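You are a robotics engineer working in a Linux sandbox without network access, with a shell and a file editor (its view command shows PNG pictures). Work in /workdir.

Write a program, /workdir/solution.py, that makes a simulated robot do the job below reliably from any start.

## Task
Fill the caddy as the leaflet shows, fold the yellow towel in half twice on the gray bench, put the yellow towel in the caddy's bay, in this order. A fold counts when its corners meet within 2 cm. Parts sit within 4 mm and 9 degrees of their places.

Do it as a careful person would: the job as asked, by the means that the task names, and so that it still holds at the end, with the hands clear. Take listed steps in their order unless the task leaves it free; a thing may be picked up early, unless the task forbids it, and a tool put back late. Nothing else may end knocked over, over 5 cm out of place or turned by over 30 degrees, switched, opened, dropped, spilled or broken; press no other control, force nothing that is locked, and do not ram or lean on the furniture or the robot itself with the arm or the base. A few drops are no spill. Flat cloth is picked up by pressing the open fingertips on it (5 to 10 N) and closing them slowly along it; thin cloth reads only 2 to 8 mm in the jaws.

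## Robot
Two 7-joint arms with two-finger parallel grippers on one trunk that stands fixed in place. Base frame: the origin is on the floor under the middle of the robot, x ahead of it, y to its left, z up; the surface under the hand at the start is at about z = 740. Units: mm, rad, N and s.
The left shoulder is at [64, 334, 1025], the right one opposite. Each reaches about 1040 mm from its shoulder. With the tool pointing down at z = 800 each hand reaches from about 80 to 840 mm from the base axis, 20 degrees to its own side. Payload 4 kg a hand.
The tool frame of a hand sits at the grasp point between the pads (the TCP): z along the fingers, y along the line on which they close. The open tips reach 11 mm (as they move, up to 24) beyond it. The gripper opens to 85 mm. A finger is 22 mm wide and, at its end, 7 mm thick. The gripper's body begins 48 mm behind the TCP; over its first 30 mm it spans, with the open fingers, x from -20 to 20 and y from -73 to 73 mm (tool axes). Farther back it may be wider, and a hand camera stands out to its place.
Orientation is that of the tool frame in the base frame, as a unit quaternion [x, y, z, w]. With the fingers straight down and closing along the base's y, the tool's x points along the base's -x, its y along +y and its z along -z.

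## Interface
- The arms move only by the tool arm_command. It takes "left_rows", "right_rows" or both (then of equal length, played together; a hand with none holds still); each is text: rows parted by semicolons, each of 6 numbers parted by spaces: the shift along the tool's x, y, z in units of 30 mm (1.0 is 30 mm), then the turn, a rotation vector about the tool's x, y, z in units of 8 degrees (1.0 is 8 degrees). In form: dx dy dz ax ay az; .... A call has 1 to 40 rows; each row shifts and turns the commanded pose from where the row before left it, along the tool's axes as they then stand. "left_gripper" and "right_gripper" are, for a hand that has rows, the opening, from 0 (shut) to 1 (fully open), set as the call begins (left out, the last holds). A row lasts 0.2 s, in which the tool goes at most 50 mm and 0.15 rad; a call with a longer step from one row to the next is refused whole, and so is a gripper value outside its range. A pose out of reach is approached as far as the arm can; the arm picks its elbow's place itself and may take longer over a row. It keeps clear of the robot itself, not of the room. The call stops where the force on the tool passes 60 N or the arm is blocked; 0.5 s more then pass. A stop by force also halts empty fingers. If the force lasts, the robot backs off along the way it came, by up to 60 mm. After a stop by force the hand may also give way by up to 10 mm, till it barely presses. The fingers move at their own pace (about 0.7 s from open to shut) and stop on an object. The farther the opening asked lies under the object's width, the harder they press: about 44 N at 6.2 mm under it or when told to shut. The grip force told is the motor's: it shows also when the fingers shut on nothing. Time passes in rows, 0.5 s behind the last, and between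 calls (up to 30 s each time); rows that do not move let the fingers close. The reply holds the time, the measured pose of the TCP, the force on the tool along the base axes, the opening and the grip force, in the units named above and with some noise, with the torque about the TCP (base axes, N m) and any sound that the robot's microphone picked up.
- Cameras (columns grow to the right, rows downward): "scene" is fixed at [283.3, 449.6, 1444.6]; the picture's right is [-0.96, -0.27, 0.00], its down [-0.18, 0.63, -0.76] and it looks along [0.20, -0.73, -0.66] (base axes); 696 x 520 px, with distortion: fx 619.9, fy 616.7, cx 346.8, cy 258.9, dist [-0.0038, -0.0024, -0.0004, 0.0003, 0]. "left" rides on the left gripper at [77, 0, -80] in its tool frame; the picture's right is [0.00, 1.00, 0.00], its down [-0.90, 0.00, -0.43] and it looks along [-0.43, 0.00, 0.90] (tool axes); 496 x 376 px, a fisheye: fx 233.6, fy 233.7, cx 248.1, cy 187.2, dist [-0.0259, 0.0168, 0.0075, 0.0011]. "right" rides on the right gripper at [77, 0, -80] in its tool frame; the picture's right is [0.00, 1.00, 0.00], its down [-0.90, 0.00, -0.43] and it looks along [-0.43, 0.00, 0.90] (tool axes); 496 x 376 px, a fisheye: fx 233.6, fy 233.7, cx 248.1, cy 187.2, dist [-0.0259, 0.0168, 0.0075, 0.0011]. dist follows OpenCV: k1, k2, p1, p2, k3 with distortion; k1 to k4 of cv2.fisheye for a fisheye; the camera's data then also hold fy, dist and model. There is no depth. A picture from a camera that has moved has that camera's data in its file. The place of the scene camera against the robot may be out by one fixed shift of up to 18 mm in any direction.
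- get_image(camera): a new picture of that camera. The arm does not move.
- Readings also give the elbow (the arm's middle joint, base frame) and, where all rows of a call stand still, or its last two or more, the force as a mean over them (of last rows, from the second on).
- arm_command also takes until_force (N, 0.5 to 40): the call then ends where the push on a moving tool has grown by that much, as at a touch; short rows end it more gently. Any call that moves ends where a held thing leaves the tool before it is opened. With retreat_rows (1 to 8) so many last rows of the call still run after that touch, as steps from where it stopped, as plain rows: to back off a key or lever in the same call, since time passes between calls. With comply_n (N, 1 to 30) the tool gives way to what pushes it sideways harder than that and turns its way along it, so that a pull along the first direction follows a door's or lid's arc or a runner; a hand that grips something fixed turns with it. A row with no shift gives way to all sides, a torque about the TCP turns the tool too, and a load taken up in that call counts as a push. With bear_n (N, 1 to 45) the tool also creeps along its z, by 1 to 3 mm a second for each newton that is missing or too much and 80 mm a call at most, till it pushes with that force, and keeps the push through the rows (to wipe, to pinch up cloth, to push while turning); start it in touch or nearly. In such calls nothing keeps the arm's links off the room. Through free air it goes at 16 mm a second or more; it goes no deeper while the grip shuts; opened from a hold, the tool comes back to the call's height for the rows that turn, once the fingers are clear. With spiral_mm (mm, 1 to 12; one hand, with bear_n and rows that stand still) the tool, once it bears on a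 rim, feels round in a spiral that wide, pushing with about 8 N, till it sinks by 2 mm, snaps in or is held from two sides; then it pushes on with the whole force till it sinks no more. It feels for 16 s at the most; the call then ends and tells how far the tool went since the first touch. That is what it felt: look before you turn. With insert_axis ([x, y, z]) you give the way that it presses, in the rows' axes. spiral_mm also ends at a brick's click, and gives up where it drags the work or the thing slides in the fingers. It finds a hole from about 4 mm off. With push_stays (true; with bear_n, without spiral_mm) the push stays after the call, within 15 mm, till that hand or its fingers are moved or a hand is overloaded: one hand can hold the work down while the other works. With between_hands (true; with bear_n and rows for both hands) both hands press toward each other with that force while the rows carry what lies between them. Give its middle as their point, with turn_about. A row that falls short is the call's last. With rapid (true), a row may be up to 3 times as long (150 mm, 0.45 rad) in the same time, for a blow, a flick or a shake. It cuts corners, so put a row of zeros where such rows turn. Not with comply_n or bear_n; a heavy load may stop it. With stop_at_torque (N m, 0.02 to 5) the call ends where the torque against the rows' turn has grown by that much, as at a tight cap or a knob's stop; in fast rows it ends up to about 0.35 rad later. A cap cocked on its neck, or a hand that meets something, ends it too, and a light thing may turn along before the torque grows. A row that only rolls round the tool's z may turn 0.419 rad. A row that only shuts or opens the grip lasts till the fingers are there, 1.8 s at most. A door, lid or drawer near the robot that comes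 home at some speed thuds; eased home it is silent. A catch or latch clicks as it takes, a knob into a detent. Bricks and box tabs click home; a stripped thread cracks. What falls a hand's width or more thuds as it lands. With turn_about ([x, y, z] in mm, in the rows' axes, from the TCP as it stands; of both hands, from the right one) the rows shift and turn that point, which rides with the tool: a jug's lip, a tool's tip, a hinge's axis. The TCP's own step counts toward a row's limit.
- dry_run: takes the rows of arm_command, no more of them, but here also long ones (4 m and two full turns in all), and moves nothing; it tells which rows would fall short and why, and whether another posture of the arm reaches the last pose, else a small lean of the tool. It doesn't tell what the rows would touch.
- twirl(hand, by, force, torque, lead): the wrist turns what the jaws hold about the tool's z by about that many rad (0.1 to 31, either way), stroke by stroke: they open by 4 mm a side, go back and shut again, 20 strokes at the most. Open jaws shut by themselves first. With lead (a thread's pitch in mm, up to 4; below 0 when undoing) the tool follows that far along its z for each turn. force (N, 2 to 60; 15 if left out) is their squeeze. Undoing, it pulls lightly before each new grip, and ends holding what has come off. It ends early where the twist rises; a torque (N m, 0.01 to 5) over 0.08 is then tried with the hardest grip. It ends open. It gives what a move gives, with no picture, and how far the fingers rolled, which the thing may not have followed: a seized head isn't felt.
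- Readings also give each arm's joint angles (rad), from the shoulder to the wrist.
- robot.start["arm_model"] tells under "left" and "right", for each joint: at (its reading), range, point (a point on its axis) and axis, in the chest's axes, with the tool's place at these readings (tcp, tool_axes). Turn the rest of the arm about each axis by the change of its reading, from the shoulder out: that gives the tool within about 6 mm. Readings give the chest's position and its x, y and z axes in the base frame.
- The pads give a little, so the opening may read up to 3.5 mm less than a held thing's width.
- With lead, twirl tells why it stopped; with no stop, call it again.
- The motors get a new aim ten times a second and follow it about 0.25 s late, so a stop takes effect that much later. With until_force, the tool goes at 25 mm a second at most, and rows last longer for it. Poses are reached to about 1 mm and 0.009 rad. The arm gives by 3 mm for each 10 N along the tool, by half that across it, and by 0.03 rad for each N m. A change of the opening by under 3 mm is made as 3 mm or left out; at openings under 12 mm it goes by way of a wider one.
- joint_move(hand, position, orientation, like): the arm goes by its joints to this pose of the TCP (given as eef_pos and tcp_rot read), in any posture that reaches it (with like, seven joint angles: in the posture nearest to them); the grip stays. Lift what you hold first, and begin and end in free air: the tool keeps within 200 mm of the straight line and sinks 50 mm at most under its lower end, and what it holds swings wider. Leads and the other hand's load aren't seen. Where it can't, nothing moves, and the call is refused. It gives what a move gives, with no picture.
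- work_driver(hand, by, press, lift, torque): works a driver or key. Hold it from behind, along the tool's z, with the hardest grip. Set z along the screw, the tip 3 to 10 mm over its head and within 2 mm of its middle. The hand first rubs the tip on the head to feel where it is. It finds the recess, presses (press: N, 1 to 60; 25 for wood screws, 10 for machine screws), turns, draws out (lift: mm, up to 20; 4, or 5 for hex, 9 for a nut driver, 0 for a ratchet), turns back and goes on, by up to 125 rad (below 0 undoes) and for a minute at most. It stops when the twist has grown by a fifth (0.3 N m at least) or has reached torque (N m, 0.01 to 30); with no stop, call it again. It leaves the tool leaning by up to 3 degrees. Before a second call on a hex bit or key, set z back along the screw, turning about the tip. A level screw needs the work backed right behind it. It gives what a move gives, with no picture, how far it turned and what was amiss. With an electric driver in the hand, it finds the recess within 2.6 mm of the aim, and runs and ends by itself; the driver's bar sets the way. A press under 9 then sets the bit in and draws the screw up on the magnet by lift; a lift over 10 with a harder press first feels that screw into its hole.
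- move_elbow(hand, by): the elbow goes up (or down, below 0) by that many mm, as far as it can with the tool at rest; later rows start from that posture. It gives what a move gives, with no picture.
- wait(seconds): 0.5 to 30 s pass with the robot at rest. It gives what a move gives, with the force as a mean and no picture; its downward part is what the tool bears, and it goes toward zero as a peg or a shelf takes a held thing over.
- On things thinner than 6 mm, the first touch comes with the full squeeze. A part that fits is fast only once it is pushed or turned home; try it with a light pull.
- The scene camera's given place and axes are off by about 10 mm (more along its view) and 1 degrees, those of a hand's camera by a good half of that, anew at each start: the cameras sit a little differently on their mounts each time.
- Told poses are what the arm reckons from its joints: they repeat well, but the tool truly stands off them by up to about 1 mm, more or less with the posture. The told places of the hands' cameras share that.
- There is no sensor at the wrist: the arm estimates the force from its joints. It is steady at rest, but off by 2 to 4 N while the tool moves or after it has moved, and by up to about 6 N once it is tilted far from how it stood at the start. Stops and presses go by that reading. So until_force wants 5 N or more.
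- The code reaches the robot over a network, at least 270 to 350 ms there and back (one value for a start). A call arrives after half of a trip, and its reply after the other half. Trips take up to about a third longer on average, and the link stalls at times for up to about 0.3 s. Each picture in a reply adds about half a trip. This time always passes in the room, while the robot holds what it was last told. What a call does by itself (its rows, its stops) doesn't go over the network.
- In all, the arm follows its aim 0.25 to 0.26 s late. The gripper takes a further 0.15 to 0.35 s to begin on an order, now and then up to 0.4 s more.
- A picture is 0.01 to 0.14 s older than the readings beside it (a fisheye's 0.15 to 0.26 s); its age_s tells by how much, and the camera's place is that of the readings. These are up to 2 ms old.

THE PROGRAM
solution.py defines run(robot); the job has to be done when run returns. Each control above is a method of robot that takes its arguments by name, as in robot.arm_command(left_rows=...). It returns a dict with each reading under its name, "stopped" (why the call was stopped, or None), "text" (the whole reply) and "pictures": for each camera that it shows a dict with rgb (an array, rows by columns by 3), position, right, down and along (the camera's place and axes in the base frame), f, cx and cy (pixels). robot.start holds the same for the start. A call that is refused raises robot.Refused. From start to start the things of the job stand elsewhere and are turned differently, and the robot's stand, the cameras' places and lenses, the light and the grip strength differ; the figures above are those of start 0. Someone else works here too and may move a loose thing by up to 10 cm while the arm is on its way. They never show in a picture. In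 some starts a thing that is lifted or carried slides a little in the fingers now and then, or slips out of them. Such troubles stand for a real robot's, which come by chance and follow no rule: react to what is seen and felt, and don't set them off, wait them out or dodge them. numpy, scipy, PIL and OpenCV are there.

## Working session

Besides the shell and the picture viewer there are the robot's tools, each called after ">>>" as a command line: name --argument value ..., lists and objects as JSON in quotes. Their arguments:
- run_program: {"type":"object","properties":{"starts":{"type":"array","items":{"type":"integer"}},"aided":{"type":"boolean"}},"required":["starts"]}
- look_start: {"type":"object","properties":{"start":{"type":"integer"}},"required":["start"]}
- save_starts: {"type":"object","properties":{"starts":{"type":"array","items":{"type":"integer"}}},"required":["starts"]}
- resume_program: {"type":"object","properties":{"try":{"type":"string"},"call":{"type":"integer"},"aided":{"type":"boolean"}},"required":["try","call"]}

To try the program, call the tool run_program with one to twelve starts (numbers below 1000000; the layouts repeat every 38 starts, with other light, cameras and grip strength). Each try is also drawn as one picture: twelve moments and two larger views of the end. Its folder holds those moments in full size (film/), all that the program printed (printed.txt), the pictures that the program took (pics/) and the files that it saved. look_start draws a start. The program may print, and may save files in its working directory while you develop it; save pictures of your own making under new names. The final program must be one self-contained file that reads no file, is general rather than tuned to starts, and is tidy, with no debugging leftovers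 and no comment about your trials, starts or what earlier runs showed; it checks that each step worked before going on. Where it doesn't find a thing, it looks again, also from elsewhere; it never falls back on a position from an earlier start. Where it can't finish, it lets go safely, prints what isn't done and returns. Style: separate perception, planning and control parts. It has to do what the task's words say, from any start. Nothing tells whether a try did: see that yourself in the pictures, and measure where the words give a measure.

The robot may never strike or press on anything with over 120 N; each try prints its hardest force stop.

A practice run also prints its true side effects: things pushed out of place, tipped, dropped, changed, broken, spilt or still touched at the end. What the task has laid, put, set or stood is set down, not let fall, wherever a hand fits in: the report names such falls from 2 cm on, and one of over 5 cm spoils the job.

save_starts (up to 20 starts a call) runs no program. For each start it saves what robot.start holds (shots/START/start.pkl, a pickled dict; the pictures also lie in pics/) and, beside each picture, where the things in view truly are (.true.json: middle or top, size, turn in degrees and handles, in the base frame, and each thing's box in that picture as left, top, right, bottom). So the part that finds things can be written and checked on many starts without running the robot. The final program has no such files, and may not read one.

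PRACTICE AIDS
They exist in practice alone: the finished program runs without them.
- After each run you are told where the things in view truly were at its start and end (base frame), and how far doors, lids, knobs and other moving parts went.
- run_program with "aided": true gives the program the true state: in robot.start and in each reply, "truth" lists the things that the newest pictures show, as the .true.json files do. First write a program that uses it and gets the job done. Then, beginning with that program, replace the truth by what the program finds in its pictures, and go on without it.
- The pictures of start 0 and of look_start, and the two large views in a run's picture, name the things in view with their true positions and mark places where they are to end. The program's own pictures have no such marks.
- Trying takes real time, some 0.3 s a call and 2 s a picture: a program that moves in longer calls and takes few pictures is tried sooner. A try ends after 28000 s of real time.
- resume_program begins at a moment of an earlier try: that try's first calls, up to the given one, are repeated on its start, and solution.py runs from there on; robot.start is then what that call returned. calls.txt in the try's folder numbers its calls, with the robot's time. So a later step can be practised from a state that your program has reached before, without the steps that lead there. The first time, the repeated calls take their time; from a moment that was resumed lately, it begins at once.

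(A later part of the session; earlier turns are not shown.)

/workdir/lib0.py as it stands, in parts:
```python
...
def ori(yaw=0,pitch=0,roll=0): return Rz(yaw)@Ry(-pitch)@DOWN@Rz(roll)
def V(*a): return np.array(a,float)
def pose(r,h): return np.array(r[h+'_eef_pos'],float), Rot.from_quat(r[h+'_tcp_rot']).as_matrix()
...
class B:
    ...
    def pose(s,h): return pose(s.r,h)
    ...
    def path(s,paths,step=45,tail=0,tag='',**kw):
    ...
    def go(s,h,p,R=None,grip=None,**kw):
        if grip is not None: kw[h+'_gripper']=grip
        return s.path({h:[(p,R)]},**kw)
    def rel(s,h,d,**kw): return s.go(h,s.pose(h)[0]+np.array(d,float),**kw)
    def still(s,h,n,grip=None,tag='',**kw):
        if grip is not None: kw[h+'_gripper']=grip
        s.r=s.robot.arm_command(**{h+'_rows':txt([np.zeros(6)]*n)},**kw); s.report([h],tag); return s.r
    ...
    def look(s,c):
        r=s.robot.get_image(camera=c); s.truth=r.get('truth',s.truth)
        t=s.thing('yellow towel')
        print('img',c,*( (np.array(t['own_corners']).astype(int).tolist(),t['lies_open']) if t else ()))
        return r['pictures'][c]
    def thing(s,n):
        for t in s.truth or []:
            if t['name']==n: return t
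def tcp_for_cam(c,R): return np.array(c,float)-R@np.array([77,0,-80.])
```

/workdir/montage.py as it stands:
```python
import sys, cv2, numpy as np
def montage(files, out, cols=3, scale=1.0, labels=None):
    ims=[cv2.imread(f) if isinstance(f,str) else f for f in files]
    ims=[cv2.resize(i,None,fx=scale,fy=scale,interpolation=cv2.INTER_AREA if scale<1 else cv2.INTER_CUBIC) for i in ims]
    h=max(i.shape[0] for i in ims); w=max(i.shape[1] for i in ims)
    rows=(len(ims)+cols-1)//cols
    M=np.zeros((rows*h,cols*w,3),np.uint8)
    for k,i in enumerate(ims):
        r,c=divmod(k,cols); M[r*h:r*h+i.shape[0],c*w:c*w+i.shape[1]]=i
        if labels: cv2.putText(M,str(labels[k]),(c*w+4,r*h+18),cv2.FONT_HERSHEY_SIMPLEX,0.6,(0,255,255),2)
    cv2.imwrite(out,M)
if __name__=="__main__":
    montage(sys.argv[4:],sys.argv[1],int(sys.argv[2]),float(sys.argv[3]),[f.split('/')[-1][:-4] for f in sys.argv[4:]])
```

>>> run_program --starts '[0,7,11]' --aided true

```text
start 0: the program ran to its end; ended at 33 s after 17 calls; force stops 0; side effects: tk towel is still touched; picture: runs/004_start0/film.png
truly, at the start (base frame, mm): green caddy middle [531.0, -200.0, 755.0], turned -89.0 degrees; bamboo rib middle [602.0, -442.0, 776.0], turned -92.0 degrees; blue rib middle [645.0, -443.0, 776.0], turned -92.0 degrees; red rib middle [559.0, -440.0, 776.0], turned -92.0 degrees; slip jar middle [326.0, -307.0, 765.0], turned -103.0 degrees; texture roller middle [591.0, -332.0, 765.0], turned 53.0 degrees; round stamp middle [414.0, -411.0, 775.0], turned -64.0 degrees; square stamp middle [420.0, -358.0, 775.0], turned -173.0 degrees; slip brush middle [371.0, -392.0, 819.0], turned -92.0 degrees; yellow towel middle [590.0, 35.0, 759.0], its own corners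 [[549.0, 31.0, 741.0], [504.0, 102.0, 760.0], [660.0, 35.0, 741.0], [636.0, -60.0, 741.0]], 27% lying open; gray bench top [685.0, -120.0, 740.0], turned -90.0 degrees; caddy's bay top [586.0, -199.0, 746.0], turned -89.0 degrees; drying board middle [504.0, -437.0, 754.0], turned -92.0 degrees
truly, at the end (base frame, mm): green caddy middle [531.0, -200.0, 755.0], turned -89.0 degrees; bamboo rib middle [602.0, -442.0, 776.0], turned -92.0 degrees; blue rib middle [645.0, -443.0, 776.0], turned -92.0 degrees; red rib middle [559.0, -440.0, 776.0], turned -92.0 degrees; slip jar middle [326.0, -307.0, 765.0], turned -103.0 degrees; texture roller middle [591.0, -332.0, 765.0], turned 53.0 degrees; square stamp middle [420.0, -358.0, 775.0], turned -173.0 degrees; slip brush middle [371.0, -392.0, 819.0], turned -92.0 degrees; yellow towel middle [508.0, 148.0, 1093.0], its own corners [[560.0, 161.0, 989.0], [470.0, 116.0, 1036.0], [416.0, 163.0, 1015.0], [555.0, 186.0, 1038.0]], 14% lying open; gray bench top [685.0, -120.0, 740.0], turned -90.0 degrees; caddy's bay top [586.0, -199.0, 746.0], turned -89.0 degrees
 l t3.1 real4 p[590.2  34.9 900.4] F[-1.2, -0.9, 1.3] w85.1 g0.1 j7 1.239 
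img left [[549, 31, 741], [504, 102, 760], [660, 35, 741], [636, -60, 741]] 0.27
 l t5.2 real7 p[590.   34.5 819.6] F[-0.3, 0.7, 0.0] w59.1 g0.0 j7 1.292 
 l t8.8 real20 p[591.4  34.6 763.1] F[-0.8, 0.5, 3.4] w59.7 g1.0 j7 1.29 stopped in row 7 (left hand): the force on the tool changed by as much as was asked; the commanded pose now lies on the row's line, as far along as the tool got
time: 8.8
left_eef_pos: [591.4, 34.6, 763.1]
left_tcp_rot: [0.708, -0.706, 0.0, 0.001]
left_wrist_force: [-0.8, 0.5, 3.4]
left_moment: [-0.01, -0.02, -0.11]
left_width: 59.7
left_finger_force: 1.0
left_joint angles: [0.67, 1.005, 0.344, 1.208, -0.353, 0.986, 1.29]
left_elbow: [343.0, 113.1, 1247.9]
right_eef_pos: [489.9, -552.6, 1024.2]
right_tcp_rot: [0.0, 1.0, 0.0, 0.0]
right_wrist_force: [1.1, -0.5, 0.2]
right_moment: [0.08, 0.19, -0.08]
right_width: 85.1
right_finger_force: 0.1
right_joint angles: [-0.044, 0.49, 0.71, 1.384, -0.318, 1.382, -2.386]
right_elbow: [260.9, -346.0, 1394.3]
left joints allow a turn about the tool's z of: [2.443, -4.712]
chest position: [-0.1, -0.0, 1024.7]
chest axes: [[1.0, 0.0, 0.0001], [0.0, 1.0, 0.0], [-0.0001, 0.0, 1.0]]
stopped in row 7 (left hand): the force on the tool changed by as much as was asked; the commanded pose now lies on the row's line, as far along as the tool got
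 l t12.8 real37 p[590.6  34.3 772.1] F[-0.5, 0.5, 6.0] w6.3 g30.5 j7 1.279 
img left [[561, 27, 741], [521, 75, 774], [650, 38, 741], [666, -45, 741]] 0.23
 l t14.7 real47 p[589.2  36.5 896.5] F[-0.9, -0.2, -1.6] w5.6 g28.2 j7 1.246 
   off by 3.9 mm 0.007 rad []
 l t17.5 real63 p[ 500.   149.7 1149.9] F[0.0, -0.9, -0.4] w5.6 g27.6 j7 1.314 
 r t19.6 real71 p[ 449.3 -300.  1099.8] F[1.3, -1.6, 0.1] w85.1 g0.1 j7 -3.067 
 r t23.6 real91 p[ 432.1  -29.4 1035.3] F[-0.4, -0.8, 0.6] w85.1 g0.0 j7 -1.66 
img right [[510, 84, 988], [466, 183, 1038], [518, 235, 1018], [539, 92, 1041]] 0.15
img scene [[510, 83, 988], [466, 183, 1038], [518, 235, 1018], [539, 91, 1041]] 0.15
img left [[509, 83, 988], [466, 183, 1038], [518, 235, 1018], [539, 91, 1041]] 0.15
 l t27.7 real115 p[ 500.   149.5 1149.9] F[0.6, -1.1, 0.9] w5.6 g27.9 j7 1.314 
img right [[509, 83, 988], [466, 183, 1038], [518, 235, 1018], [539, 91, 1041]] 0.15
 l t32.0 real139 p[ 500.1  149.4 1149.5] F[0.4, -1.2, 0.1] w5.3 g27.4 j7 -0.141 
img right [[562, 160, 989], [470, 116, 1036], [417, 163, 1015], [555, 187, 1038]] 0.14

start 7: the program ran to its end; ended at 37 s after 17 calls; force stops 0; side effects: tk towel is still touched; picture: runs/004_start7/film.png
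truly, at the start (base frame, mm): green caddy middle [610.0, -217.0, 755.0], turned -84.0 degrees; bamboo rib middle [623.0, -454.0, 776.0], turned -87.0 degrees; blue rib middle [666.0, -452.0, 776.0], turned -87.0 degrees; red rib middle [580.0, -456.0, 776.0], turned -87.0 degrees; slip jar middle [785.0, -543.0, 765.0], turned -40.0 degrees; texture roller middle [496.0, -630.0, 773.0], turned 53.0 degrees; round stamp middle [565.0, -584.0, 766.0], turned 108.0 degrees; square stamp middle [616.0, -376.0, 775.0], turned -11.0 degrees; slip brush middle [388.0, -425.0, 819.0], turned -87.0 degrees; yellow towel middle [596.0, 51.0, 758.0], its own corners [[558.0, 61.0, 743.0], [508.0, 123.0, 764.0], [673.0, 19.0, 741.0], [651.0, -46.0, 748.0]], 24% lying open; gray bench top [735.0, -170.0, 740.0], turned -90.0 degrees; caddy's bay top [664.0, -211.0, 746.0], turned -84.0 degrees; drying board middle [525.0, -459.0, 754.0], turned -87.0 degrees
truly, at the end (base frame, mm): green caddy middle [610.0, -217.0, 755.0], turned -84.0 degrees; bamboo rib middle [623.0, -454.0, 776.0], turned -87.0 degrees; blue rib middle [666.0, -452.0, 776.0], turned -87.0 degrees; slip jar middle [785.0, -543.0, 765.0], turned -40.0 degrees; round stamp middle [565.0, -584.0, 766.0], turned 108.0 degrees; slip brush middle [388.0, -425.0, 819.0], turned -87.0 degrees; yellow towel middle [508.0, 148.0, 1102.0], its own corners [[499.0, 90.0, 1031.0], [471.0, 101.0, 1046.0], [471.0, 173.0, 1006.0], [580.0, 159.0, 1060.0]], 13% lying open; gray bench top [735.0, -170.0, 740.0], turned -90.0 degrees; caddy's bay top [664.0, -211.0, 746.0], turned -84.0 degrees
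 l t3.2 real3 p[595.6  51.2 900.9] F[-1.9, 0.0, 1.2] w85.1 g0.1 j7 1.3 
img left [[558, 61, 743], [508, 123, 764], [673, 19, 741], [651, -46, 748]] 0.24
 l t4.9 real7 p[596.4  50.9 819.9] F[-1.5, -0.2, 1.4] w59.3 g0.0 j7 1.319 
 l t8.5 real17 p[596.6  50.6 764.2] F[-1.9, 0.4, 3.6] w59.7 g1.0 j7 1.342 stopped in row 7 (left hand): the force on the tool changed by as much as was asked; the commanded pose now lies on the row's line, as far along as the tool got
time: 8.5
left_eef_pos: [596.6, 50.6, 764.2]
left_tcp_rot: [0.707, -0.707, 0.001, -0.002]
left_wrist_force: [-1.9, 0.4, 3.6]
left_moment: [0.0, -0.18, -0.05]
left_width: 59.7
left_finger_force: 1.0
left_joint angles: [0.667, 1.002, 0.387, 1.227, -0.387, 0.981, 1.342]
left_elbow: [343.0, 115.1, 1250.1]
right_eef_pos: [464.8, -387.2, 1041.7]
right_tcp_rot: [0.0, 1.0, 0.0, 0.001]
right_wrist_force: [-0.2, 0.7, -1.2]
right_moment: [-0.17, -0.01, 0.05]
right_width: 85.1
right_finger_force: 0.0
right_joint angles: [0.742, 0.475, 1.351, 1.609, -0.469, 1.436, -2.491]
right_elbow: [213.0, -203.8, 1396.0]
left joints allow a turn about the tool's z of: [2.443, -4.712]
chest position: [-0.0, -0.1, 1024.7]
chest axes: [[1.0, 0.0, 0.0001], [0.0, 1.0, 0.0], [-0.0001, 0.0, 1.0]]
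stopped in row 7 (left hand): the force on the tool changed by as much as was asked; the commanded pose now lies on the row's line, as far along as the tool got
 l t15.7 real54 p[599.   50.3 771.1] F[1.0, 0.2, 6.1] w6.8 g15.1 j7 1.337 
img left [[580, 56, 741], [520, 71, 774], [665, 23, 741], [651, -38, 749]] 0.19
 l t18.4 real73 p[594.4  52.2 895.8] F[-0.7, -0.1, 0.0] w6.5 g11.9 j7 1.3 
   off by 4.7 mm 0.008 rad []
 l t21.2 real90 p[ 500.2  149.5 1150. ] F[0.7, -0.6, -0.1] w6.5 g12.0 j7 1.325 
 r t22.6 real100 p[ 449.6 -300.8 1100.9] F[1.5, -0.2, -1.5] w85.1 g0.0 j7 -2.749 
 r t26.6 real124 p[ 432.5  -28.5 1035.4] F[-1.4, 0.9, -1.3] w85.1 g0.0 j7 -0.358 
img right [[440, 154, 1035], [450, 181, 1046], [527, 175, 1009], [507, 69, 1062]] 0.14
img scene [[440, 154, 1035], [450, 182, 1046], [527, 175, 1009], [508, 69, 1062]] 0.14
img left [[440, 154, 1035], [450, 182, 1046], [527, 175, 1009], [508, 69, 1062]] 0.14
 l t31.6 real154 p[ 500.4  149.3 1151. ] F[-3.0, -1.0, 1.1] w6.5 g12.3 j7 1.325 
img right [[440, 154, 1036], [450, 182, 1047], [527, 175, 1010], [508, 69, 1063]] 0.14
 l t36.0 real179 p[ 500.5  150.4 1150.2] F[-0.1, 1.6, -0.4] w6.1 g11.8 j7 -0.122 
img right [[499, 91, 1030], [471, 101, 1046], [471, 172, 1006], [580, 160, 1060]] 0.13

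start 11: the program ran to its end; ended at 32 s after 17 calls; force stops 0; side effects: tk towel is still touched; picture: runs/004_start11/film.png
truly, at the start (base frame, mm): green caddy middle [601.0, -213.0, 755.0], turned -93.0 degrees; bamboo rib middle [643.0, -480.0, 776.0], turned -90.0 degrees; blue rib middle [686.0, -480.0, 776.0], turned -90.0 degrees; red rib middle [600.0, -480.0, 776.0], turned -90.0 degrees; slip jar middle [349.0, -350.0, 765.0], turned -151.0 degrees; texture roller middle [519.0, -612.0, 773.0], turned -160.0 degrees; round stamp middle [597.0, -619.0, 766.0], turned -36.0 degrees; square stamp middle [494.0, -481.0, 775.0], turned 172.0 degrees; slip brush middle [410.0, -440.0, 819.0], turned -90.0 degrees; yellow towel middle [555.0, 72.0, 759.0], its own corners [[497.0, 51.0, 741.0], [473.0, 141.0, 761.0], [602.0, 75.0, 741.0], [609.0, -24.0, 741.0]], 26% lying open; gray bench top [735.0, -170.0, 740.0], turned -90.0 degrees; caddy's bay top [656.0, -215.0, 746.0], turned -93.0 degrees; drying board middle [545.0, -480.0, 754.0], turned -90.0 degrees
truly, at the end (base frame, mm): green caddy middle [601.0, -213.0, 755.0], turned -93.0 degrees; slip jar middle [349.0, -350.0, 765.0], turned -151.0 degrees; texture roller middle [519.0, -612.0, 773.0], turned -160.0 degrees; round stamp middle [597.0, -619.0, 766.0], turned -36.0 degrees; square stamp middle [494.0, -481.0, 775.0], turned 172.0 degrees; slip brush middle [410.0, -440.0, 819.0], turned -90.0 degrees; yellow towel middle [506.0, 150.0, 1104.0], its own corners [[565.0, 127.0, 1001.0], [496.0, 82.0, 1085.0], [470.0, 170.0, 1002.0], [577.0, 167.0, 1056.0]], 14% lying open; gray bench top [735.0, -170.0, 740.0], turned -90.0 degrees; caddy's bay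 top [656.0, -215.0, 746.0], turned -93.0 degrees
 l t3.1 real3 p[555.5  71.8 898.9] F[1.3, 0.0, -0.9] w85.3 g0.1 j7 1.194 
img left [[497, 51, 741], [473, 141, 761], [602, 75, 741], [609, -24, 741]] 0.26
 l t5.2 real7 p[554.4  72.2 820.4] F[0.6, 0.9, -1.8] w59.2 g0.1 j7 1.201 
 l t8.9 real18 p[556.   71.5 762.3] F[0.8, -0.2, 1.1] w59.5 g1.1 j7 1.223 stopped in row 7 (left hand): the force on the tool changed by as much as was asked; the commanded pose now lies on the row's line, as far along as the tool got
time: 8.9
left_eef_pos: [556.0, 71.5, 762.3]
left_tcp_rot: [0.707, -0.707, -0.001, 0.001]
left_wrist_force: [0.8, -0.2, 1.1]
left_moment: [0.08, -0.05, 0.1]
left_width: 59.5
left_finger_force: 1.1
left_joint angles: [0.569, 0.902, 0.164, 1.422, -0.176, 0.833, 1.223]
left_elbow: [341.8, 156.0, 1285.0]
right_eef_pos: [442.1, -444.8, 1114.8]
right_tcp_rot: [-0.001, 1.0, -0.001, 0.001]
right_wrist_force: [0.3, 0.3, -0.5]
right_moment: [-0.06, 0.07, 0.05]
right_width: 85.3
right_finger_force: 0.1
right_joint angles: [0.527, 0.307, 1.152, 1.436, -0.279, 1.574, -2.536]
right_elbow: [179.1, -271.0, 1424.2]
left joints allow a turn about the tool's z of: [2.618, -4.887]
chest position: [-0.1, 0.0, 1024.8]
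chest axes: [[1.0, 0.0, 0.0001], [0.0, 1.0, 0.0], [-0.0001, 0.0, 1.0]]
stopped in row 7 (left hand): the force on the tool changed by as much as was asked; the commanded pose now lies on the row's line, as far along as the tool got
 l t13.1 real38 p[557.6  70.8 766.9] F[1.9, 1.0, 6.6] w7.5 g29.9 j7 1.216 
img left [[467, 60, 743], [480, 86, 772], [597, 72, 741], [624, -17, 741]] 0.24
 l t14.9 real52 p[554.4  73.7 895.6] F[1.9, 0.9, -2.9] w7.1 g28.5 j7 1.185 
   off by 4.8 mm 0.007 rad []
 l t17.7 real70 p[ 500.9  149.7 1150. ] F[0.8, -0.3, -0.6] w7.1 g28.7 j7 1.244 
 r t20.0 real81 p[ 450.2 -300.8 1099.8] F[-0.1, 1.1, -1.2] w85.3 g0.2 j7 -2.929 
 r t23.1 real99 p[ 432.3  -28.8 1036.5] F[-0.2, -4.0, -1.5] w85.3 g0.1 j7 -2.238 
img right [[472, 92, 1003], [427, 151, 1094], [525, 181, 1005], [513, 71, 1058]] 0.15
img scene [[471, 92, 1003], [426, 151, 1095], [525, 181, 1005], [513, 71, 1058]] 0.15
img left [[471, 92, 1003], [426, 151, 1094], [525, 181, 1005], [513, 71, 1058]] 0.15
 l t27.2 real123 p[ 500.9  149.7 1149.8] F[0.9, -0.1, -1.3] w7.1 g28.5 j7 1.244 
img right [[471, 92, 1003], [426, 151, 1094], [525, 181, 1005], [513, 71, 1058]] 0.15
 l t31.4 real148 p[ 499.7  149.7 1149.7] F[0.9, -1.3, -1.9] w6.8 g28.8 j7 -0.234 
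img right [[565, 126, 1001], [496, 82, 1085], [471, 169, 1003], [577, 167, 1056]] 0.14
```

```bash
cd /workdir; ls runs
```

```text
003_start0
004_start0
004_start11
004_start7
```

```bash
cd /workdir; ls runs/004_start0/pics/*.png; python3 - <<'E'
from montage import *
import glob
ims=[]
for s in (0,7,11):
    f=sorted(glob.glob(f'runs/004_start{s}/pics/*_right.png'))
    ims+=[cv2.imread(x)[::-1,::-1] for x in (f[1],f[3])]+[cv2.imread(sorted(glob.glob(f'runs/004_start{s}/pics/*_left.png'))[1])]
montage(ims,'tmp/m.png',3,1.0)
E
```

```text
runs/004_start0/pics/000_left.png
runs/004_start0/pics/000_right.png
runs/004_start0/pics/000_scene.png
runs/004_start0/pics/002_left.png
runs/004_start0/pics/008_left.png
runs/004_start0/pics/014_right.png
runs/004_start0/pics/015_scene.png
runs/004_start0/pics/016_left.png
runs/004_start0/pics/018_right.png
runs/004_start0/pics/021_right.png
```

View /workdir/tmp/m.png

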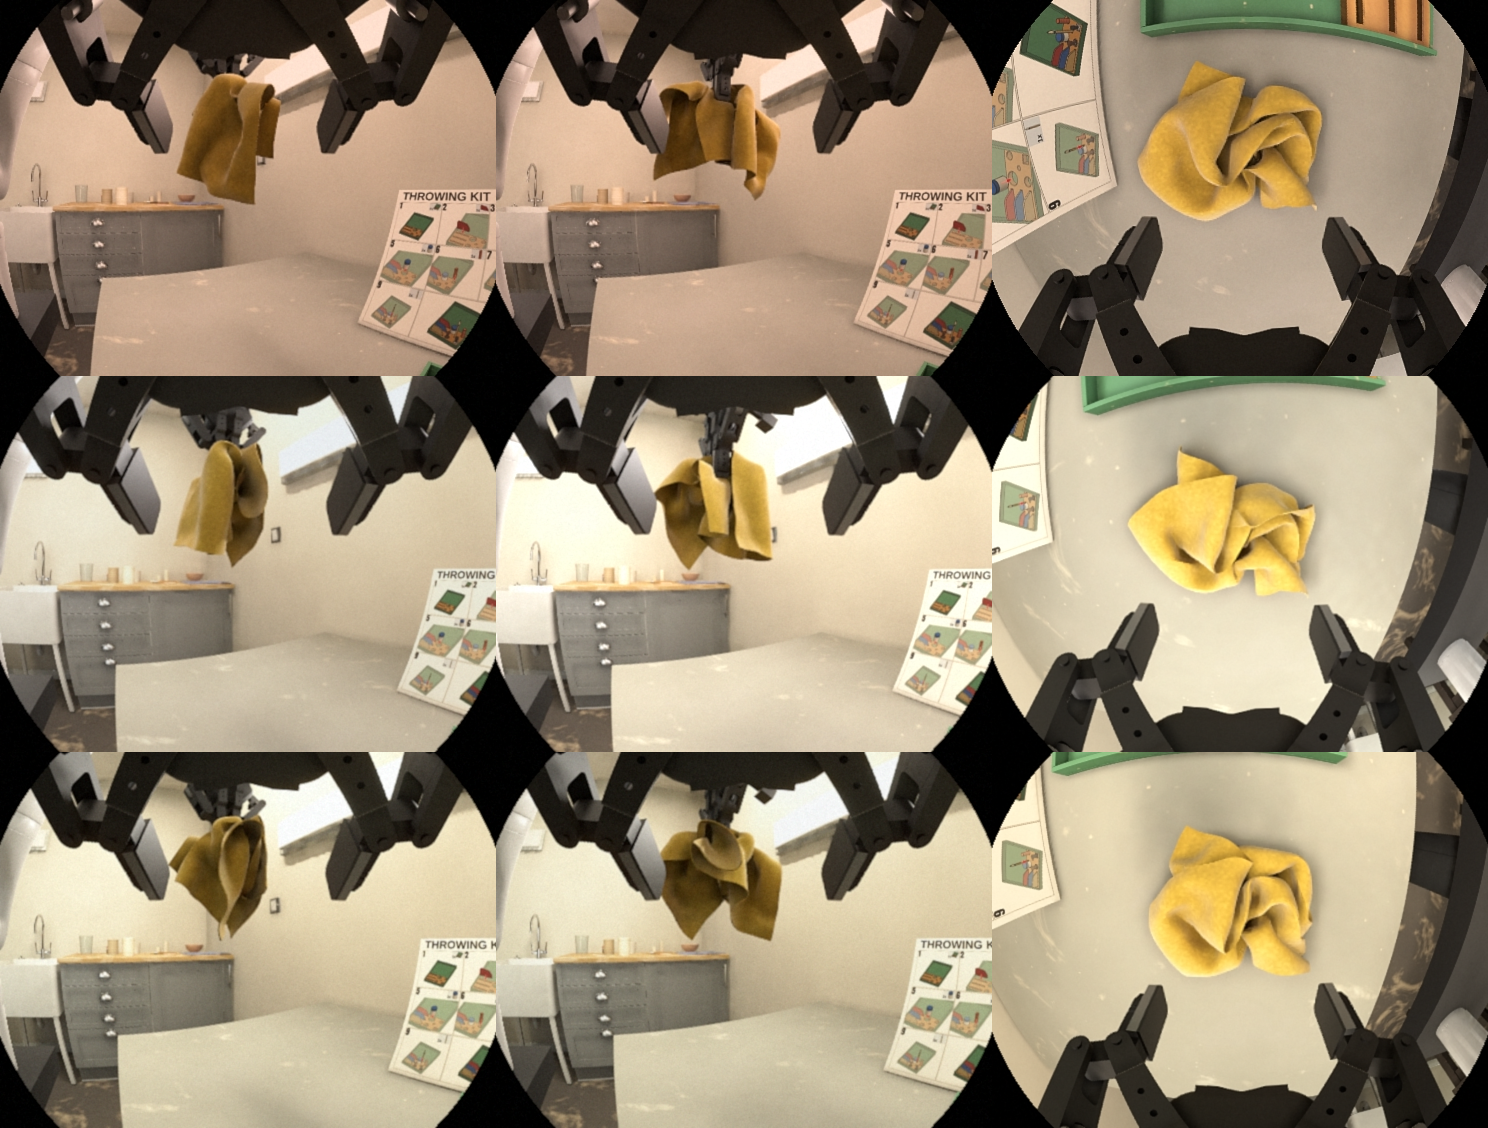

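```bash
cd /workdir; cat >> lib0.py <<'E'
import builtins
_log=open('log.txt','w')
def print(*a): builtins.print(*a,file=_log,flush=True)
def corners(b): return np.array(b.thing('yellow towel')['own_corners'],float)
def pinch(b,h,xy,yaw,opening=0.5,z0=800,force=6):
    R=ori(yaw)
    b.go(h,[xy[0],xy[1],max(z0+60,b.pose(h)[0][2]-100)],R,grip=opening)
    b.go(h,[xy[0],xy[1],z0],R)
    b.go(h,[xy[0],xy[1],750],R,until_force=force,step=10)
    b.still(h,6,grip=0,bear_n=force)
E
cat lib0.py > solution.py; cat >> solution.py <<'E'
def run(robot):
    b=B(robot)
    t=b.thing('yellow towel'); c=np.array(t['centre']); k=corners(b)[3]
    d=(c-k)[:2]; d/=np.linalg.norm(d); yaw=np.degrees(np.arctan2(d[1],d[0]))
    pinch(b,'left',k[:2]+18*d,yaw,0.55); b.look('left')
    b.rel('left',[0,0,200])
    b.go('left',[520,150,1220],ori(0),tail=3)
    Rr=ori(60,65)
    b.go('right',[450,-300,1100],ori(-20))
    b.go('right',tcp_for_cam([370,-150,1000],Rr),Rr); b.look('right')
    for y in (45,90,135):
        b.go('left',[520,150,1220],ori(y),tail=2); b.look('right')
    b.go('left',[520,0,1180],ori(90))
    b.path({'left':[([520,0,1130],None),([520,350,790],None),([520,400,775],None)]},step=30,tail=1)
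    b.still('left',3,grip=0.6)
    R=ori(90,-20)
    b.rel('left',[0,0,100])
    b.go('left',tcp_for_cam([520,230,1080],R),R); b.look('left')
E
```

```text
(no output)
```

>>> run_program --starts '[0,7,11]' --aided true

```text
start 0: the program ran to its end; ended at 50 s after 22 calls; force stops 0; side effects: none; picture: runs/005_start0/film.png
truly, at the start (base frame, mm): green caddy middle [531.0, -200.0, 755.0], turned -89.0 degrees; bamboo rib middle [602.0, -442.0, 776.0], turned -92.0 degrees; blue rib middle [645.0, -443.0, 776.0], turned -92.0 degrees; red rib middle [559.0, -440.0, 776.0], turned -92.0 degrees; slip jar middle [326.0, -307.0, 765.0], turned -103.0 degrees; texture roller middle [591.0, -332.0, 765.0], turned 53.0 degrees; round stamp middle [414.0, -411.0, 775.0], turned -64.0 degrees; square stamp middle [420.0, -358.0, 775.0], turned -173.0 degrees; slip brush middle [371.0, -392.0, 819.0], turned -92.0 degrees; yellow towel middle [590.0, 35.0, 759.0], its own corners [[549.0, 31.0, 741.0], [504.0, 102.0, 760.0], [660.0, 35.0, 741.0], [636.0, -60.0, 741.0]], 27% lying open; gray bench top [685.0, -120.0, 740.0], turned -90.0 degrees; caddy's bay top [586.0, -199.0, 746.0], turned -89.0 degrees; drying board middle [504.0, -437.0, 754.0], turned -92.0 degrees
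truly, at the end (base frame, mm): green caddy middle [531.0, -200.0, 755.0], turned -89.0 degrees; slip jar middle [326.0, -307.0, 765.0], turned -103.0 degrees; yellow towel middle [514.0, 251.0, 748.0], its own corners [[539.0, 157.0, 742.0], [487.0, 64.0, 746.0], [531.0, 189.0, 752.0], [539.0, 445.0, 754.0]], 45% lying open; gray bench top [685.0, -120.0, 740.0], turned -90.0 degrees; caddy's bay top [586.0, -199.0, 746.0], turned -89.0 degrees

start 7: the program ran to its end; ended at 50 s after 22 calls; force stops 0; side effects: none; picture: runs/005_start7/film.png
truly, at the start (base frame, mm): green caddy middle [610.0, -217.0, 755.0], turned -84.0 degrees; bamboo rib middle [623.0, -454.0, 776.0], turned -87.0 degrees; blue rib middle [666.0, -452.0, 776.0], turned -87.0 degrees; red rib middle [580.0, -456.0, 776.0], turned -87.0 degrees; slip jar middle [785.0, -543.0, 765.0], turned -40.0 degrees; texture roller middle [496.0, -630.0, 773.0], turned 53.0 degrees; round stamp middle [565.0, -584.0, 766.0], turned 108.0 degrees; square stamp middle [616.0, -376.0, 775.0], turned -11.0 degrees; slip brush middle [388.0, -425.0, 819.0], turned -87.0 degrees; yellow towel middle [596.0, 51.0, 758.0], its own corners [[558.0, 61.0, 743.0], [508.0, 123.0, 764.0], [673.0, 19.0, 741.0], [651.0, -46.0, 748.0]], 24% lying open; gray bench top [735.0, -170.0, 740.0], turned -90.0 degrees; caddy's bay top [664.0, -211.0, 746.0], turned -84.0 degrees; drying board middle [525.0, -459.0, 754.0], turned -87.0 degrees
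truly, at the end (base frame, mm): green caddy middle [610.0, -217.0, 755.0], turned -84.0 degrees; yellow towel middle [507.0, 274.0, 746.0], its own corners [[543.0, 180.0, 742.0], [486.0, 160.0, 741.0], [518.0, 229.0, 742.0], [534.0, 405.0, 758.0]], 49% lying open; gray bench top [735.0, -170.0, 740.0], turned -90.0 degrees; caddy's bay top [664.0, -211.0, 746.0], turned -84.0 degrees

start 11: the program ran to its end; ended at 46 s after 22 calls; force stops 0; side effects: none; picture: runs/005_start11/film.png
truly, at the start (base frame, mm): green caddy middle [601.0, -213.0, 755.0], turned -93.0 degrees; bamboo rib middle [643.0, -480.0, 776.0], turned -90.0 degrees; blue rib middle [686.0, -480.0, 776.0], turned -90.0 degrees; red rib middle [600.0, -480.0, 776.0], turned -90.0 degrees; slip jar middle [349.0, -350.0, 765.0], turned -151.0 degrees; texture roller middle [519.0, -612.0, 773.0], turned -160.0 degrees; round stamp middle [597.0, -619.0, 766.0], turned -36.0 degrees; square stamp middle [494.0, -481.0, 775.0], turned 172.0 degrees; slip brush middle [410.0, -440.0, 819.0], turned -90.0 degrees; yellow towel middle [555.0, 72.0, 759.0], its own corners [[497.0, 51.0, 741.0], [473.0, 141.0, 761.0], [602.0, 75.0, 741.0], [609.0, -24.0, 741.0]], 26% lying open; gray bench top [735.0, -170.0, 740.0], turned -90.0 degrees; caddy's bay top [656.0, -215.0, 746.0], turned -93.0 degrees; drying board middle [545.0, -480.0, 754.0], turned -90.0 degrees
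truly, at the end (base frame, mm): green caddy middle [601.0, -213.0, 755.0], turned -93.0 degrees; slip jar middle [349.0, -350.0, 765.0], turned -151.0 degrees; texture roller middle [519.0, -612.0, 773.0], turned -160.0 degrees; square stamp middle [494.0, -481.0, 775.0], turned 172.0 degrees; slip brush middle [410.0, -440.0, 819.0], turned -90.0 degrees; yellow towel middle [528.0, 235.0, 750.0], its own corners [[497.0, 142.0, 741.0], [577.0, 114.0, 742.0], [473.0, 170.0, 742.0], [481.0, 397.0, 753.0]], 34% lying open; gray bench top [735.0, -170.0, 740.0], turned -90.0 degrees; caddy's bay top [656.0, -215.0, 746.0], turned -93.0 degrees
```

```bash
cd /workdir; cat runs/005_start0/log.txt | cut -c1-130; python3 - <<'E'
from montage import *
import glob
ims=[]
for s in (0,7,11):
    f=sorted(glob.glob(f'runs/005_start{s}/pics/*_right.png'))[1:]
    l=sorted(glob.glob(f'runs/005_start{s}/pics/*_left.png'))[1:]
    ims+=[np.hstack([cv2.imread(l[0])[:,120:380]]+[cv2.imread(x)[::-1,::-1][:,150:350] for x in f]+[cv2.imread(l[-1])[:,60:440]])]
montage(ims,'tmp/m.png',1,1.0)
E
```

```text
 l t3.7 real4 p[627.7 -44.2 951.2] F[-1.2, -0.5, 0.5] w47.2 g0.1 j7 0.632 
 l t5.4 real6 p[628.4 -44.3 800. ] F[0.3, 0.7, -0.9] w47.2 g0.0 j7 0.712 
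 l t8.1 real11 p[629.1 -44.  762.6] F[0.4, -0.2, 2.2] w47.2 g0.1 j7 0.717 stopped in row 6 (left hand): the force on the tool chan
 l t14.9 real30 p[629.5 -44.2 765.3] F[0.5, -0.7, 5.4] w2.6 g10.1 j7 0.716 
img left [[549, 31, 741], [504, 102, 760], [659, 33, 741], [637, -63, 741]] 0.26
 l t17.1 real39 p[627.9 -44.1 961.5] F[0.0, 0.1, 0.0] w2.6 g10.2 j7 0.62 
   off by 4.1 mm 0.003 rad []
 l t21.5 real50 p[ 519.8  148.9 1219.9] F[-0.2, -0.4, -1.2] w2.3 g9.4 j7 2.791 
 r t24.1 real56 p[ 450.  -299.8 1099.9] F[0.2, -0.7, 0.7] w85.1 g0.0 j7 -3.061 
 r t28.0 real66 p[ 422.3  -58.8 1036.8] F[0.5, -1.3, 1.4] w85.1 g0.0 j7 -0.447 
img right [[512, 155, 916], [559, 135, 819], [566, 139, 965], [505, 148, 1191]] 0.13
 l t30.9 real76 p[ 520.   150.1 1219.8] F[-0.3, 0.7, -0.4] w2.3 g9.1 j7 2.058 
img right [[509, 150, 916], [564, 167, 820], [560, 176, 964], [508, 138, 1192]] 0.13
 l t33.7 real86 p[ 520.1  150.3 1220. ] F[0.5, -0.8, 0.3] w2.6 g10.2 j7 1.292 
img right [[522, 142, 915], [524, 198, 820], [511, 196, 964], [520, 132, 1193]] 0.13
 l t36.5 real95 p[ 520.4  150.3 1219.8] F[-1.5, 0.0, 0.7] w2.6 g10.1 j7 0.524 
img right [[528, 143, 915], [491, 194, 819], [481, 182, 964], [533, 137, 1194]] 0.13
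 l t39.2 real103 p[ 518.9   25.  1185.9] F[-1.3, 0.7, 0.5] w2.6 g9.8 j7 0.873 
   off by 25.7 mm 0.135 rad ['left hand out of reach, approached as far as the arm can: row 6 (row 6: joint 6 at its end (1 is at 
 l t44.6 real121 p[519.  402.9 777. ] F[0.0, -0.2, 1.2] w2.6 g9.3 j7 1.681 
   off by 3.7 mm 0.010 rad []
 l t46.8 real129 p[519.3 402.7 777.2] F[-1.3, 1.2, 1.9] w51.2 g0.1 j7 1.679 
 l t48.2 real133 p[519.6 402.9 876.9] F[-1.3, -0.6, -1.2] w51.2 g0.0 j7 1.651 
 l t49.8 real135 p[520.3 275.  979.3] F[-1.1, 1.7, 1.1] w51.2 g0.1 j7 1.785 
img left [[539, 157, 742], [487, 64, 746], [531, 189, 752], [539, 445, 754]] 0.45
```

View /workdir/tmp/m.png

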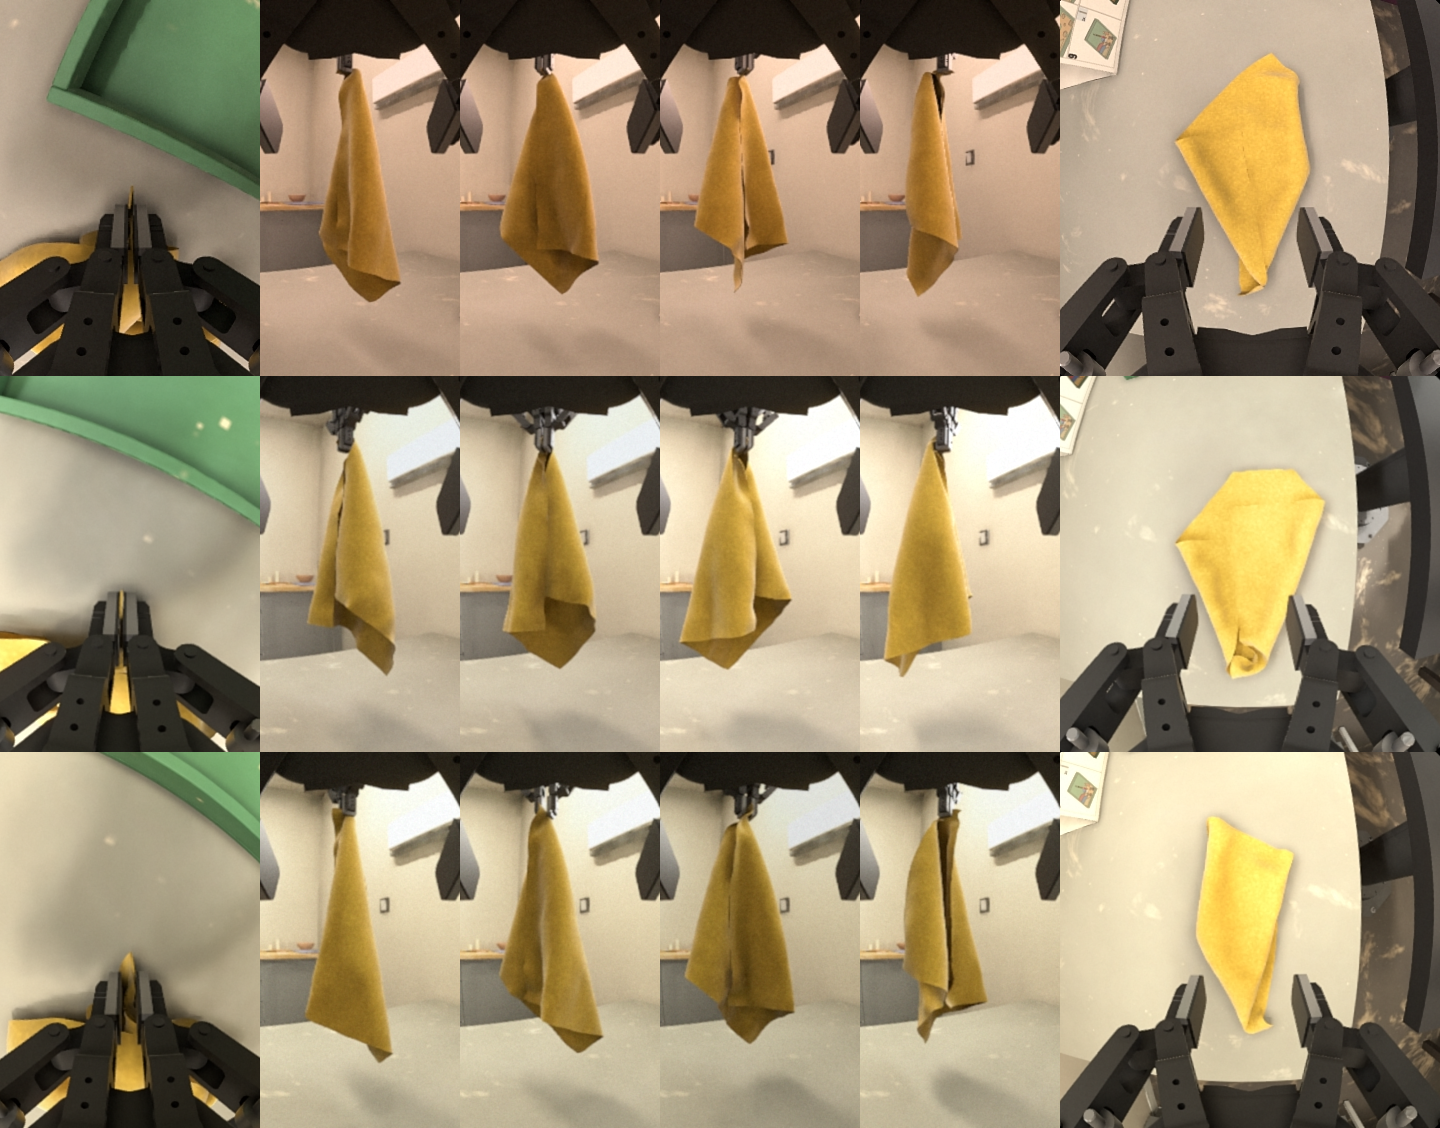

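```bash
cd /workdir; cat >> lib0.py <<'E'
def nat(yaw=0,pitch=0,roll=0): return ori(yaw,pitch,180+roll)
def dirv(yaw): return V(np.cos(np.radians(yaw)),np.sin(np.radians(yaw)),0)
def turn_to(b,h,p,yaw,pitch=0,**kw):
    """from the start attitude through the side that the wrist allows"""
    s=1 if h=='left' else -1
    p0=b.pose(h)[0]; p=np.array(p,float)
    b.path({h:[((p0+p)/2,ori(s*90)),(p,nat(yaw,pitch))]},**kw)
E
cat lib0.py > solution.py; cat >> solution.py <<'E'
YAW={'left':-45,'right':50}
def other(h): return 'left' if h=='right' else 'right'
def take_lowest(b,h,C):
    y=YAW[h]; R=nat(y,90)
    for dy in (-22,22):
        Rv=nat(y+dy,100)
        b.go(h,tcp_for_cam(V(C[0],C[1],1010)-270*dirv(y+dy),Rv),Rv,grip=1.0); b.look(h)
    K=corners(b); k=K[np.argmin(K[:,2])]
    g=k+V(0,0,24)
    b.go(h,g-110*dirv(y),R); b.look(h)
    b.go(h,g-8*dirv(y),R,step=30)
    b.still(h,3,grip=0); b.look(h)
    return np.linalg.norm(b.pose(h)[0]-b.pose(other(h))[0])
def run(robot):
    b=B(robot)
    t=b.thing('yellow towel'); c=np.array(t['centre'])
    bench=b.thing('gray bench')['top']
    C=V(bench[0]-190,bench[1]+300,0)
    turn_to(b,'left',[c[0],c[1],950],0)
    pinch(b,'left',c[:2]+V(0,30),180,0.6)
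    b.rel('left',[0,0,250])
    b.go('left',C+V(0,0,1230),nat(YAW['left'],60))
    turn_to(b,'right',[400,-250,1080],30,30)
    L=take_lowest(b,'right',C)
    b.path({'left':[(C+V(0,L*.4,1280),nat(-45,70))],'right':[(C+V(0,-L*.4,1280),nat(50,70))]})
    b.still('left',3,grip=1)
    b.rel('left',-150*dirv(-45))
    b.go('right',C+V(0,0,1370),nat(50,70))
    L=take_lowest(b,'left',C)
    print('L',L)
    s=V(0,L/2+2,0)
    def both(P,pitch,yaw=70): return {'left':(P+s,nat(-yaw,pitch)),'right':(P-s,nat(yaw,pitch))}
    def run2(ws,**kw): b.path({h:[w[h] for w in ws] for h in ('left','right')},**kw)
    # swing about the middle at constant distance
    pl,pr=b.pose('left')[0],b.pose('right')[0]; ws=[]
    for a in (0.33,0.66,1):
        u=(pl-pr)/L*(1-a)+a*V(0,1,0); u/=np.linalg.norm(u); m=(pl+pr)/2*(1-a)+a*(C+V(0,0,1080))
        ws.append({'left':(m+u*L*.47,nat(-45-25*a,90-50*a)),'right':(m-u*L*.47,nat(50+20*a,70-30*a))})
    run2(ws+[both(C+V(0,0,1080),40)],tail=2); b.look('scene'); b.look('left')
    run2([both(C+V(130,0,1000),40),both(C+V(130,0,960),40),both(C+V(-80,0,790),30),both(C+V(-150,0,780),30)],step=25,tail=2); b.look('scene')
    b.still('left',3,grip=0.7)
    b.rel('left',[0,60,100])
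    R=nat(-60,25)
    b.go('left',tcp_for_cam(C+V(-20,60,1060),R),R,grip=1); b.look('left')
E
```

```text
(no output)
```

>>> run_program --starts '[0,7,11]' --aided true

```text
start 0: the program ran to its end; ended at 60 s after 39 calls; force stops 1, the hardest at 65 N; side effects: none; picture: runs/006_start0/film.png
truly, at the start (base frame, mm): green caddy middle [531.0, -200.0, 755.0], turned -89.0 degrees; bamboo rib middle [602.0, -442.0, 776.0], turned -92.0 degrees; blue rib middle [645.0, -443.0, 776.0], turned -92.0 degrees; red rib middle [559.0, -440.0, 776.0], turned -92.0 degrees; slip jar middle [326.0, -307.0, 765.0], turned -103.0 degrees; texture roller middle [591.0, -332.0, 765.0], turned 53.0 degrees; round stamp middle [414.0, -411.0, 775.0], turned -64.0 degrees; square stamp middle [420.0, -358.0, 775.0], turned -173.0 degrees; slip brush middle [371.0, -392.0, 819.0], turned -92.0 degrees; yellow towel middle [590.0, 35.0, 759.0], its own corners [[549.0, 31.0, 741.0], [504.0, 102.0, 760.0], [660.0, 35.0, 741.0], [636.0, -60.0, 741.0]], 27% lying open; gray bench top [685.0, -120.0, 740.0], turned -90.0 degrees; caddy's bay top [586.0, -199.0, 746.0], turned -89.0 degrees; drying board middle [504.0, -437.0, 754.0], turned -92.0 degrees
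truly, at the end (base frame, mm): green caddy middle [531.0, -200.0, 755.0], turned -89.0 degrees; bamboo rib middle [602.0, -442.0, 776.0], turned -92.0 degrees; blue rib middle [645.0, -443.0, 776.0], turned -92.0 degrees; red rib middle [559.0, -440.0, 776.0], turned -92.0 degrees; slip jar middle [326.0, -307.0, 765.0], turned -103.0 degrees; texture roller middle [591.0, -332.0, 765.0], turned 53.0 degrees; round stamp middle [414.0, -411.0, 775.0], turned -64.0 degrees; square stamp middle [420.0, -358.0, 775.0], turned -173.0 degrees; slip brush middle [371.0, -392.0, 819.0], turned -92.0 degrees; yellow towel middle [519.0, 165.0, 758.0], its own corners [[487.0, 191.0, 742.0], [463.0, 294.0, 741.0], [588.0, 160.0, 746.0], [546.0, 87.0, 741.0]], 32% lying open; gray bench top [685.0, -120.0, 740.0], turned -90.0 degrees; caddy's bay top [586.0, -199.0, 746.0], turned -89.0 degrees; drying board middle [504.0, -437.0, 754.0], turned -92.0 degrees

start 7: the program ran to its end; ended at 64 s after 39 calls; force stops 1, the hardest at 60 N; side effects: none; picture: runs/006_start7/film.png
truly, at the start (base frame, mm): green caddy middle [610.0, -217.0, 755.0], turned -84.0 degrees; bamboo rib middle [623.0, -454.0, 776.0], turned -87.0 degrees; blue rib middle [666.0, -452.0, 776.0], turned -87.0 degrees; red rib middle [580.0, -456.0, 776.0], turned -87.0 degrees; slip jar middle [785.0, -543.0, 765.0], turned -40.0 degrees; texture roller middle [496.0, -630.0, 773.0], turned 53.0 degrees; round stamp middle [565.0, -584.0, 766.0], turned 108.0 degrees; square stamp middle [616.0, -376.0, 775.0], turned -11.0 degrees; slip brush middle [388.0, -425.0, 819.0], turned -87.0 degrees; yellow towel middle [596.0, 51.0, 758.0], its own corners [[558.0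, 61.0, 743.0], [508.0, 123.0, 764.0], [673.0, 19.0, 741.0], [651.0, -46.0, 748.0]], 24% lying open; gray bench top [735.0, -170.0, 740.0], turned -90.0 degrees; caddy's bay top [664.0, -211.0, 746.0], turned -84.0 degrees; drying board middle [525.0, -459.0, 754.0], turned -87.0 degrees
truly, at the end (base frame, mm): green caddy middle [610.0, -217.0, 755.0], turned -84.0 degrees; bamboo rib middle [623.0, -454.0, 776.0], turned -87.0 degrees; blue rib middle [666.0, -452.0, 776.0], turned -87.0 degrees; red rib middle [580.0, -456.0, 776.0], turned -87.0 degrees; slip jar middle [785.0, -543.0, 765.0], turned -40.0 degrees; texture roller middle [496.0, -630.0, 773.0], turned 53.0 degrees; round stamp middle [565.0, -584.0, 766.0], turned 108.0 degrees; square stamp middle [616.0, -376.0, 775.0], turned -11.0 degrees; slip brush middle [388.0, -425.0, 819.0], turned -87.0 degrees; yellow towel middle [577.0, 125.0, 760.0], its own corners [[528.0, 141.0, 742.0], [558.0, 214.0, 741.0], [617.0, 42.0, 741.0], [534.0, 57.0, 746.0]], 26% lying open; gray bench top [735.0, -170.0, 740.0], turned -90.0 degrees; caddy's bay top [664.0, -211.0, 746.0], turned -84.0 degrees; drying board middle [525.0, -459.0, 754.0], turned -87.0 degrees

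start 11: the program ran to its end; ended at 67 s after 39 calls; force stops 1, the hardest at 61 N; side effects: none; picture: runs/006_start11/film.png
truly, at the start (base frame, mm): green caddy middle [601.0, -213.0, 755.0], turned -93.0 degrees; bamboo rib middle [643.0, -480.0, 776.0], turned -90.0 degrees; blue rib middle [686.0, -480.0, 776.0], turned -90.0 degrees; red rib middle [600.0, -480.0, 776.0], turned -90.0 degrees; slip jar middle [349.0, -350.0, 765.0], turned -151.0 degrees; texture roller middle [519.0, -612.0, 773.0], turned -160.0 degrees; round stamp middle [597.0, -619.0, 766.0], turned -36.0 degrees; square stamp middle [494.0, -481.0, 775.0], turned 172.0 degrees; slip brush middle [410.0, -440.0, 819.0], turned -90.0 degrees; yellow towel middle [555.0, 72.0, 759.0], its own corners [[497.0, 51.0, 741.0], [473.0, 141.0, 761.0], [602.0, 75.0, 741.0], [609.0, -24.0, 741.0]], 26% lying open; gray bench top [735.0, -170.0, 740.0], turned -90.0 degrees; caddy's bay top [656.0, -215.0, 746.0], turned -93.0 degrees; drying board middle [545.0, -480.0, 754.0], turned -90.0 degrees
truly, at the end (base frame, mm): green caddy middle [601.0, -213.0, 755.0], turned -93.0 degrees; bamboo rib middle [643.0, -480.0, 776.0], turned -90.0 degrees; blue rib middle [686.0, -480.0, 776.0], turned -90.0 degrees; red rib middle [600.0, -480.0, 776.0], turned -90.0 degrees; slip jar middle [349.0, -350.0, 765.0], turned -151.0 degrees; texture roller middle [519.0, -612.0, 773.0], turned -160.0 degrees; round stamp middle [597.0, -619.0, 766.0], turned -36.0 degrees; square stamp middle [494.0, -481.0, 775.0], turned 172.0 degrees; slip brush middle [410.0, -440.0, 819.0], turned -90.0 degrees; yellow towel middle [572.0, 111.0, 758.0], its own corners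 [[513.0, 156.0, 741.0], [550.0, 220.0, 767.0], [634.0, 106.0, 742.0], [584.0, 129.0, 742.0]], 23% lying open; gray bench top [735.0, -170.0, 740.0], turned -90.0 degrees; caddy's bay top [656.0, -215.0, 746.0], turned -93.0 degrees; drying board middle [545.0, -480.0, 754.0], turned -90.0 degrees
```

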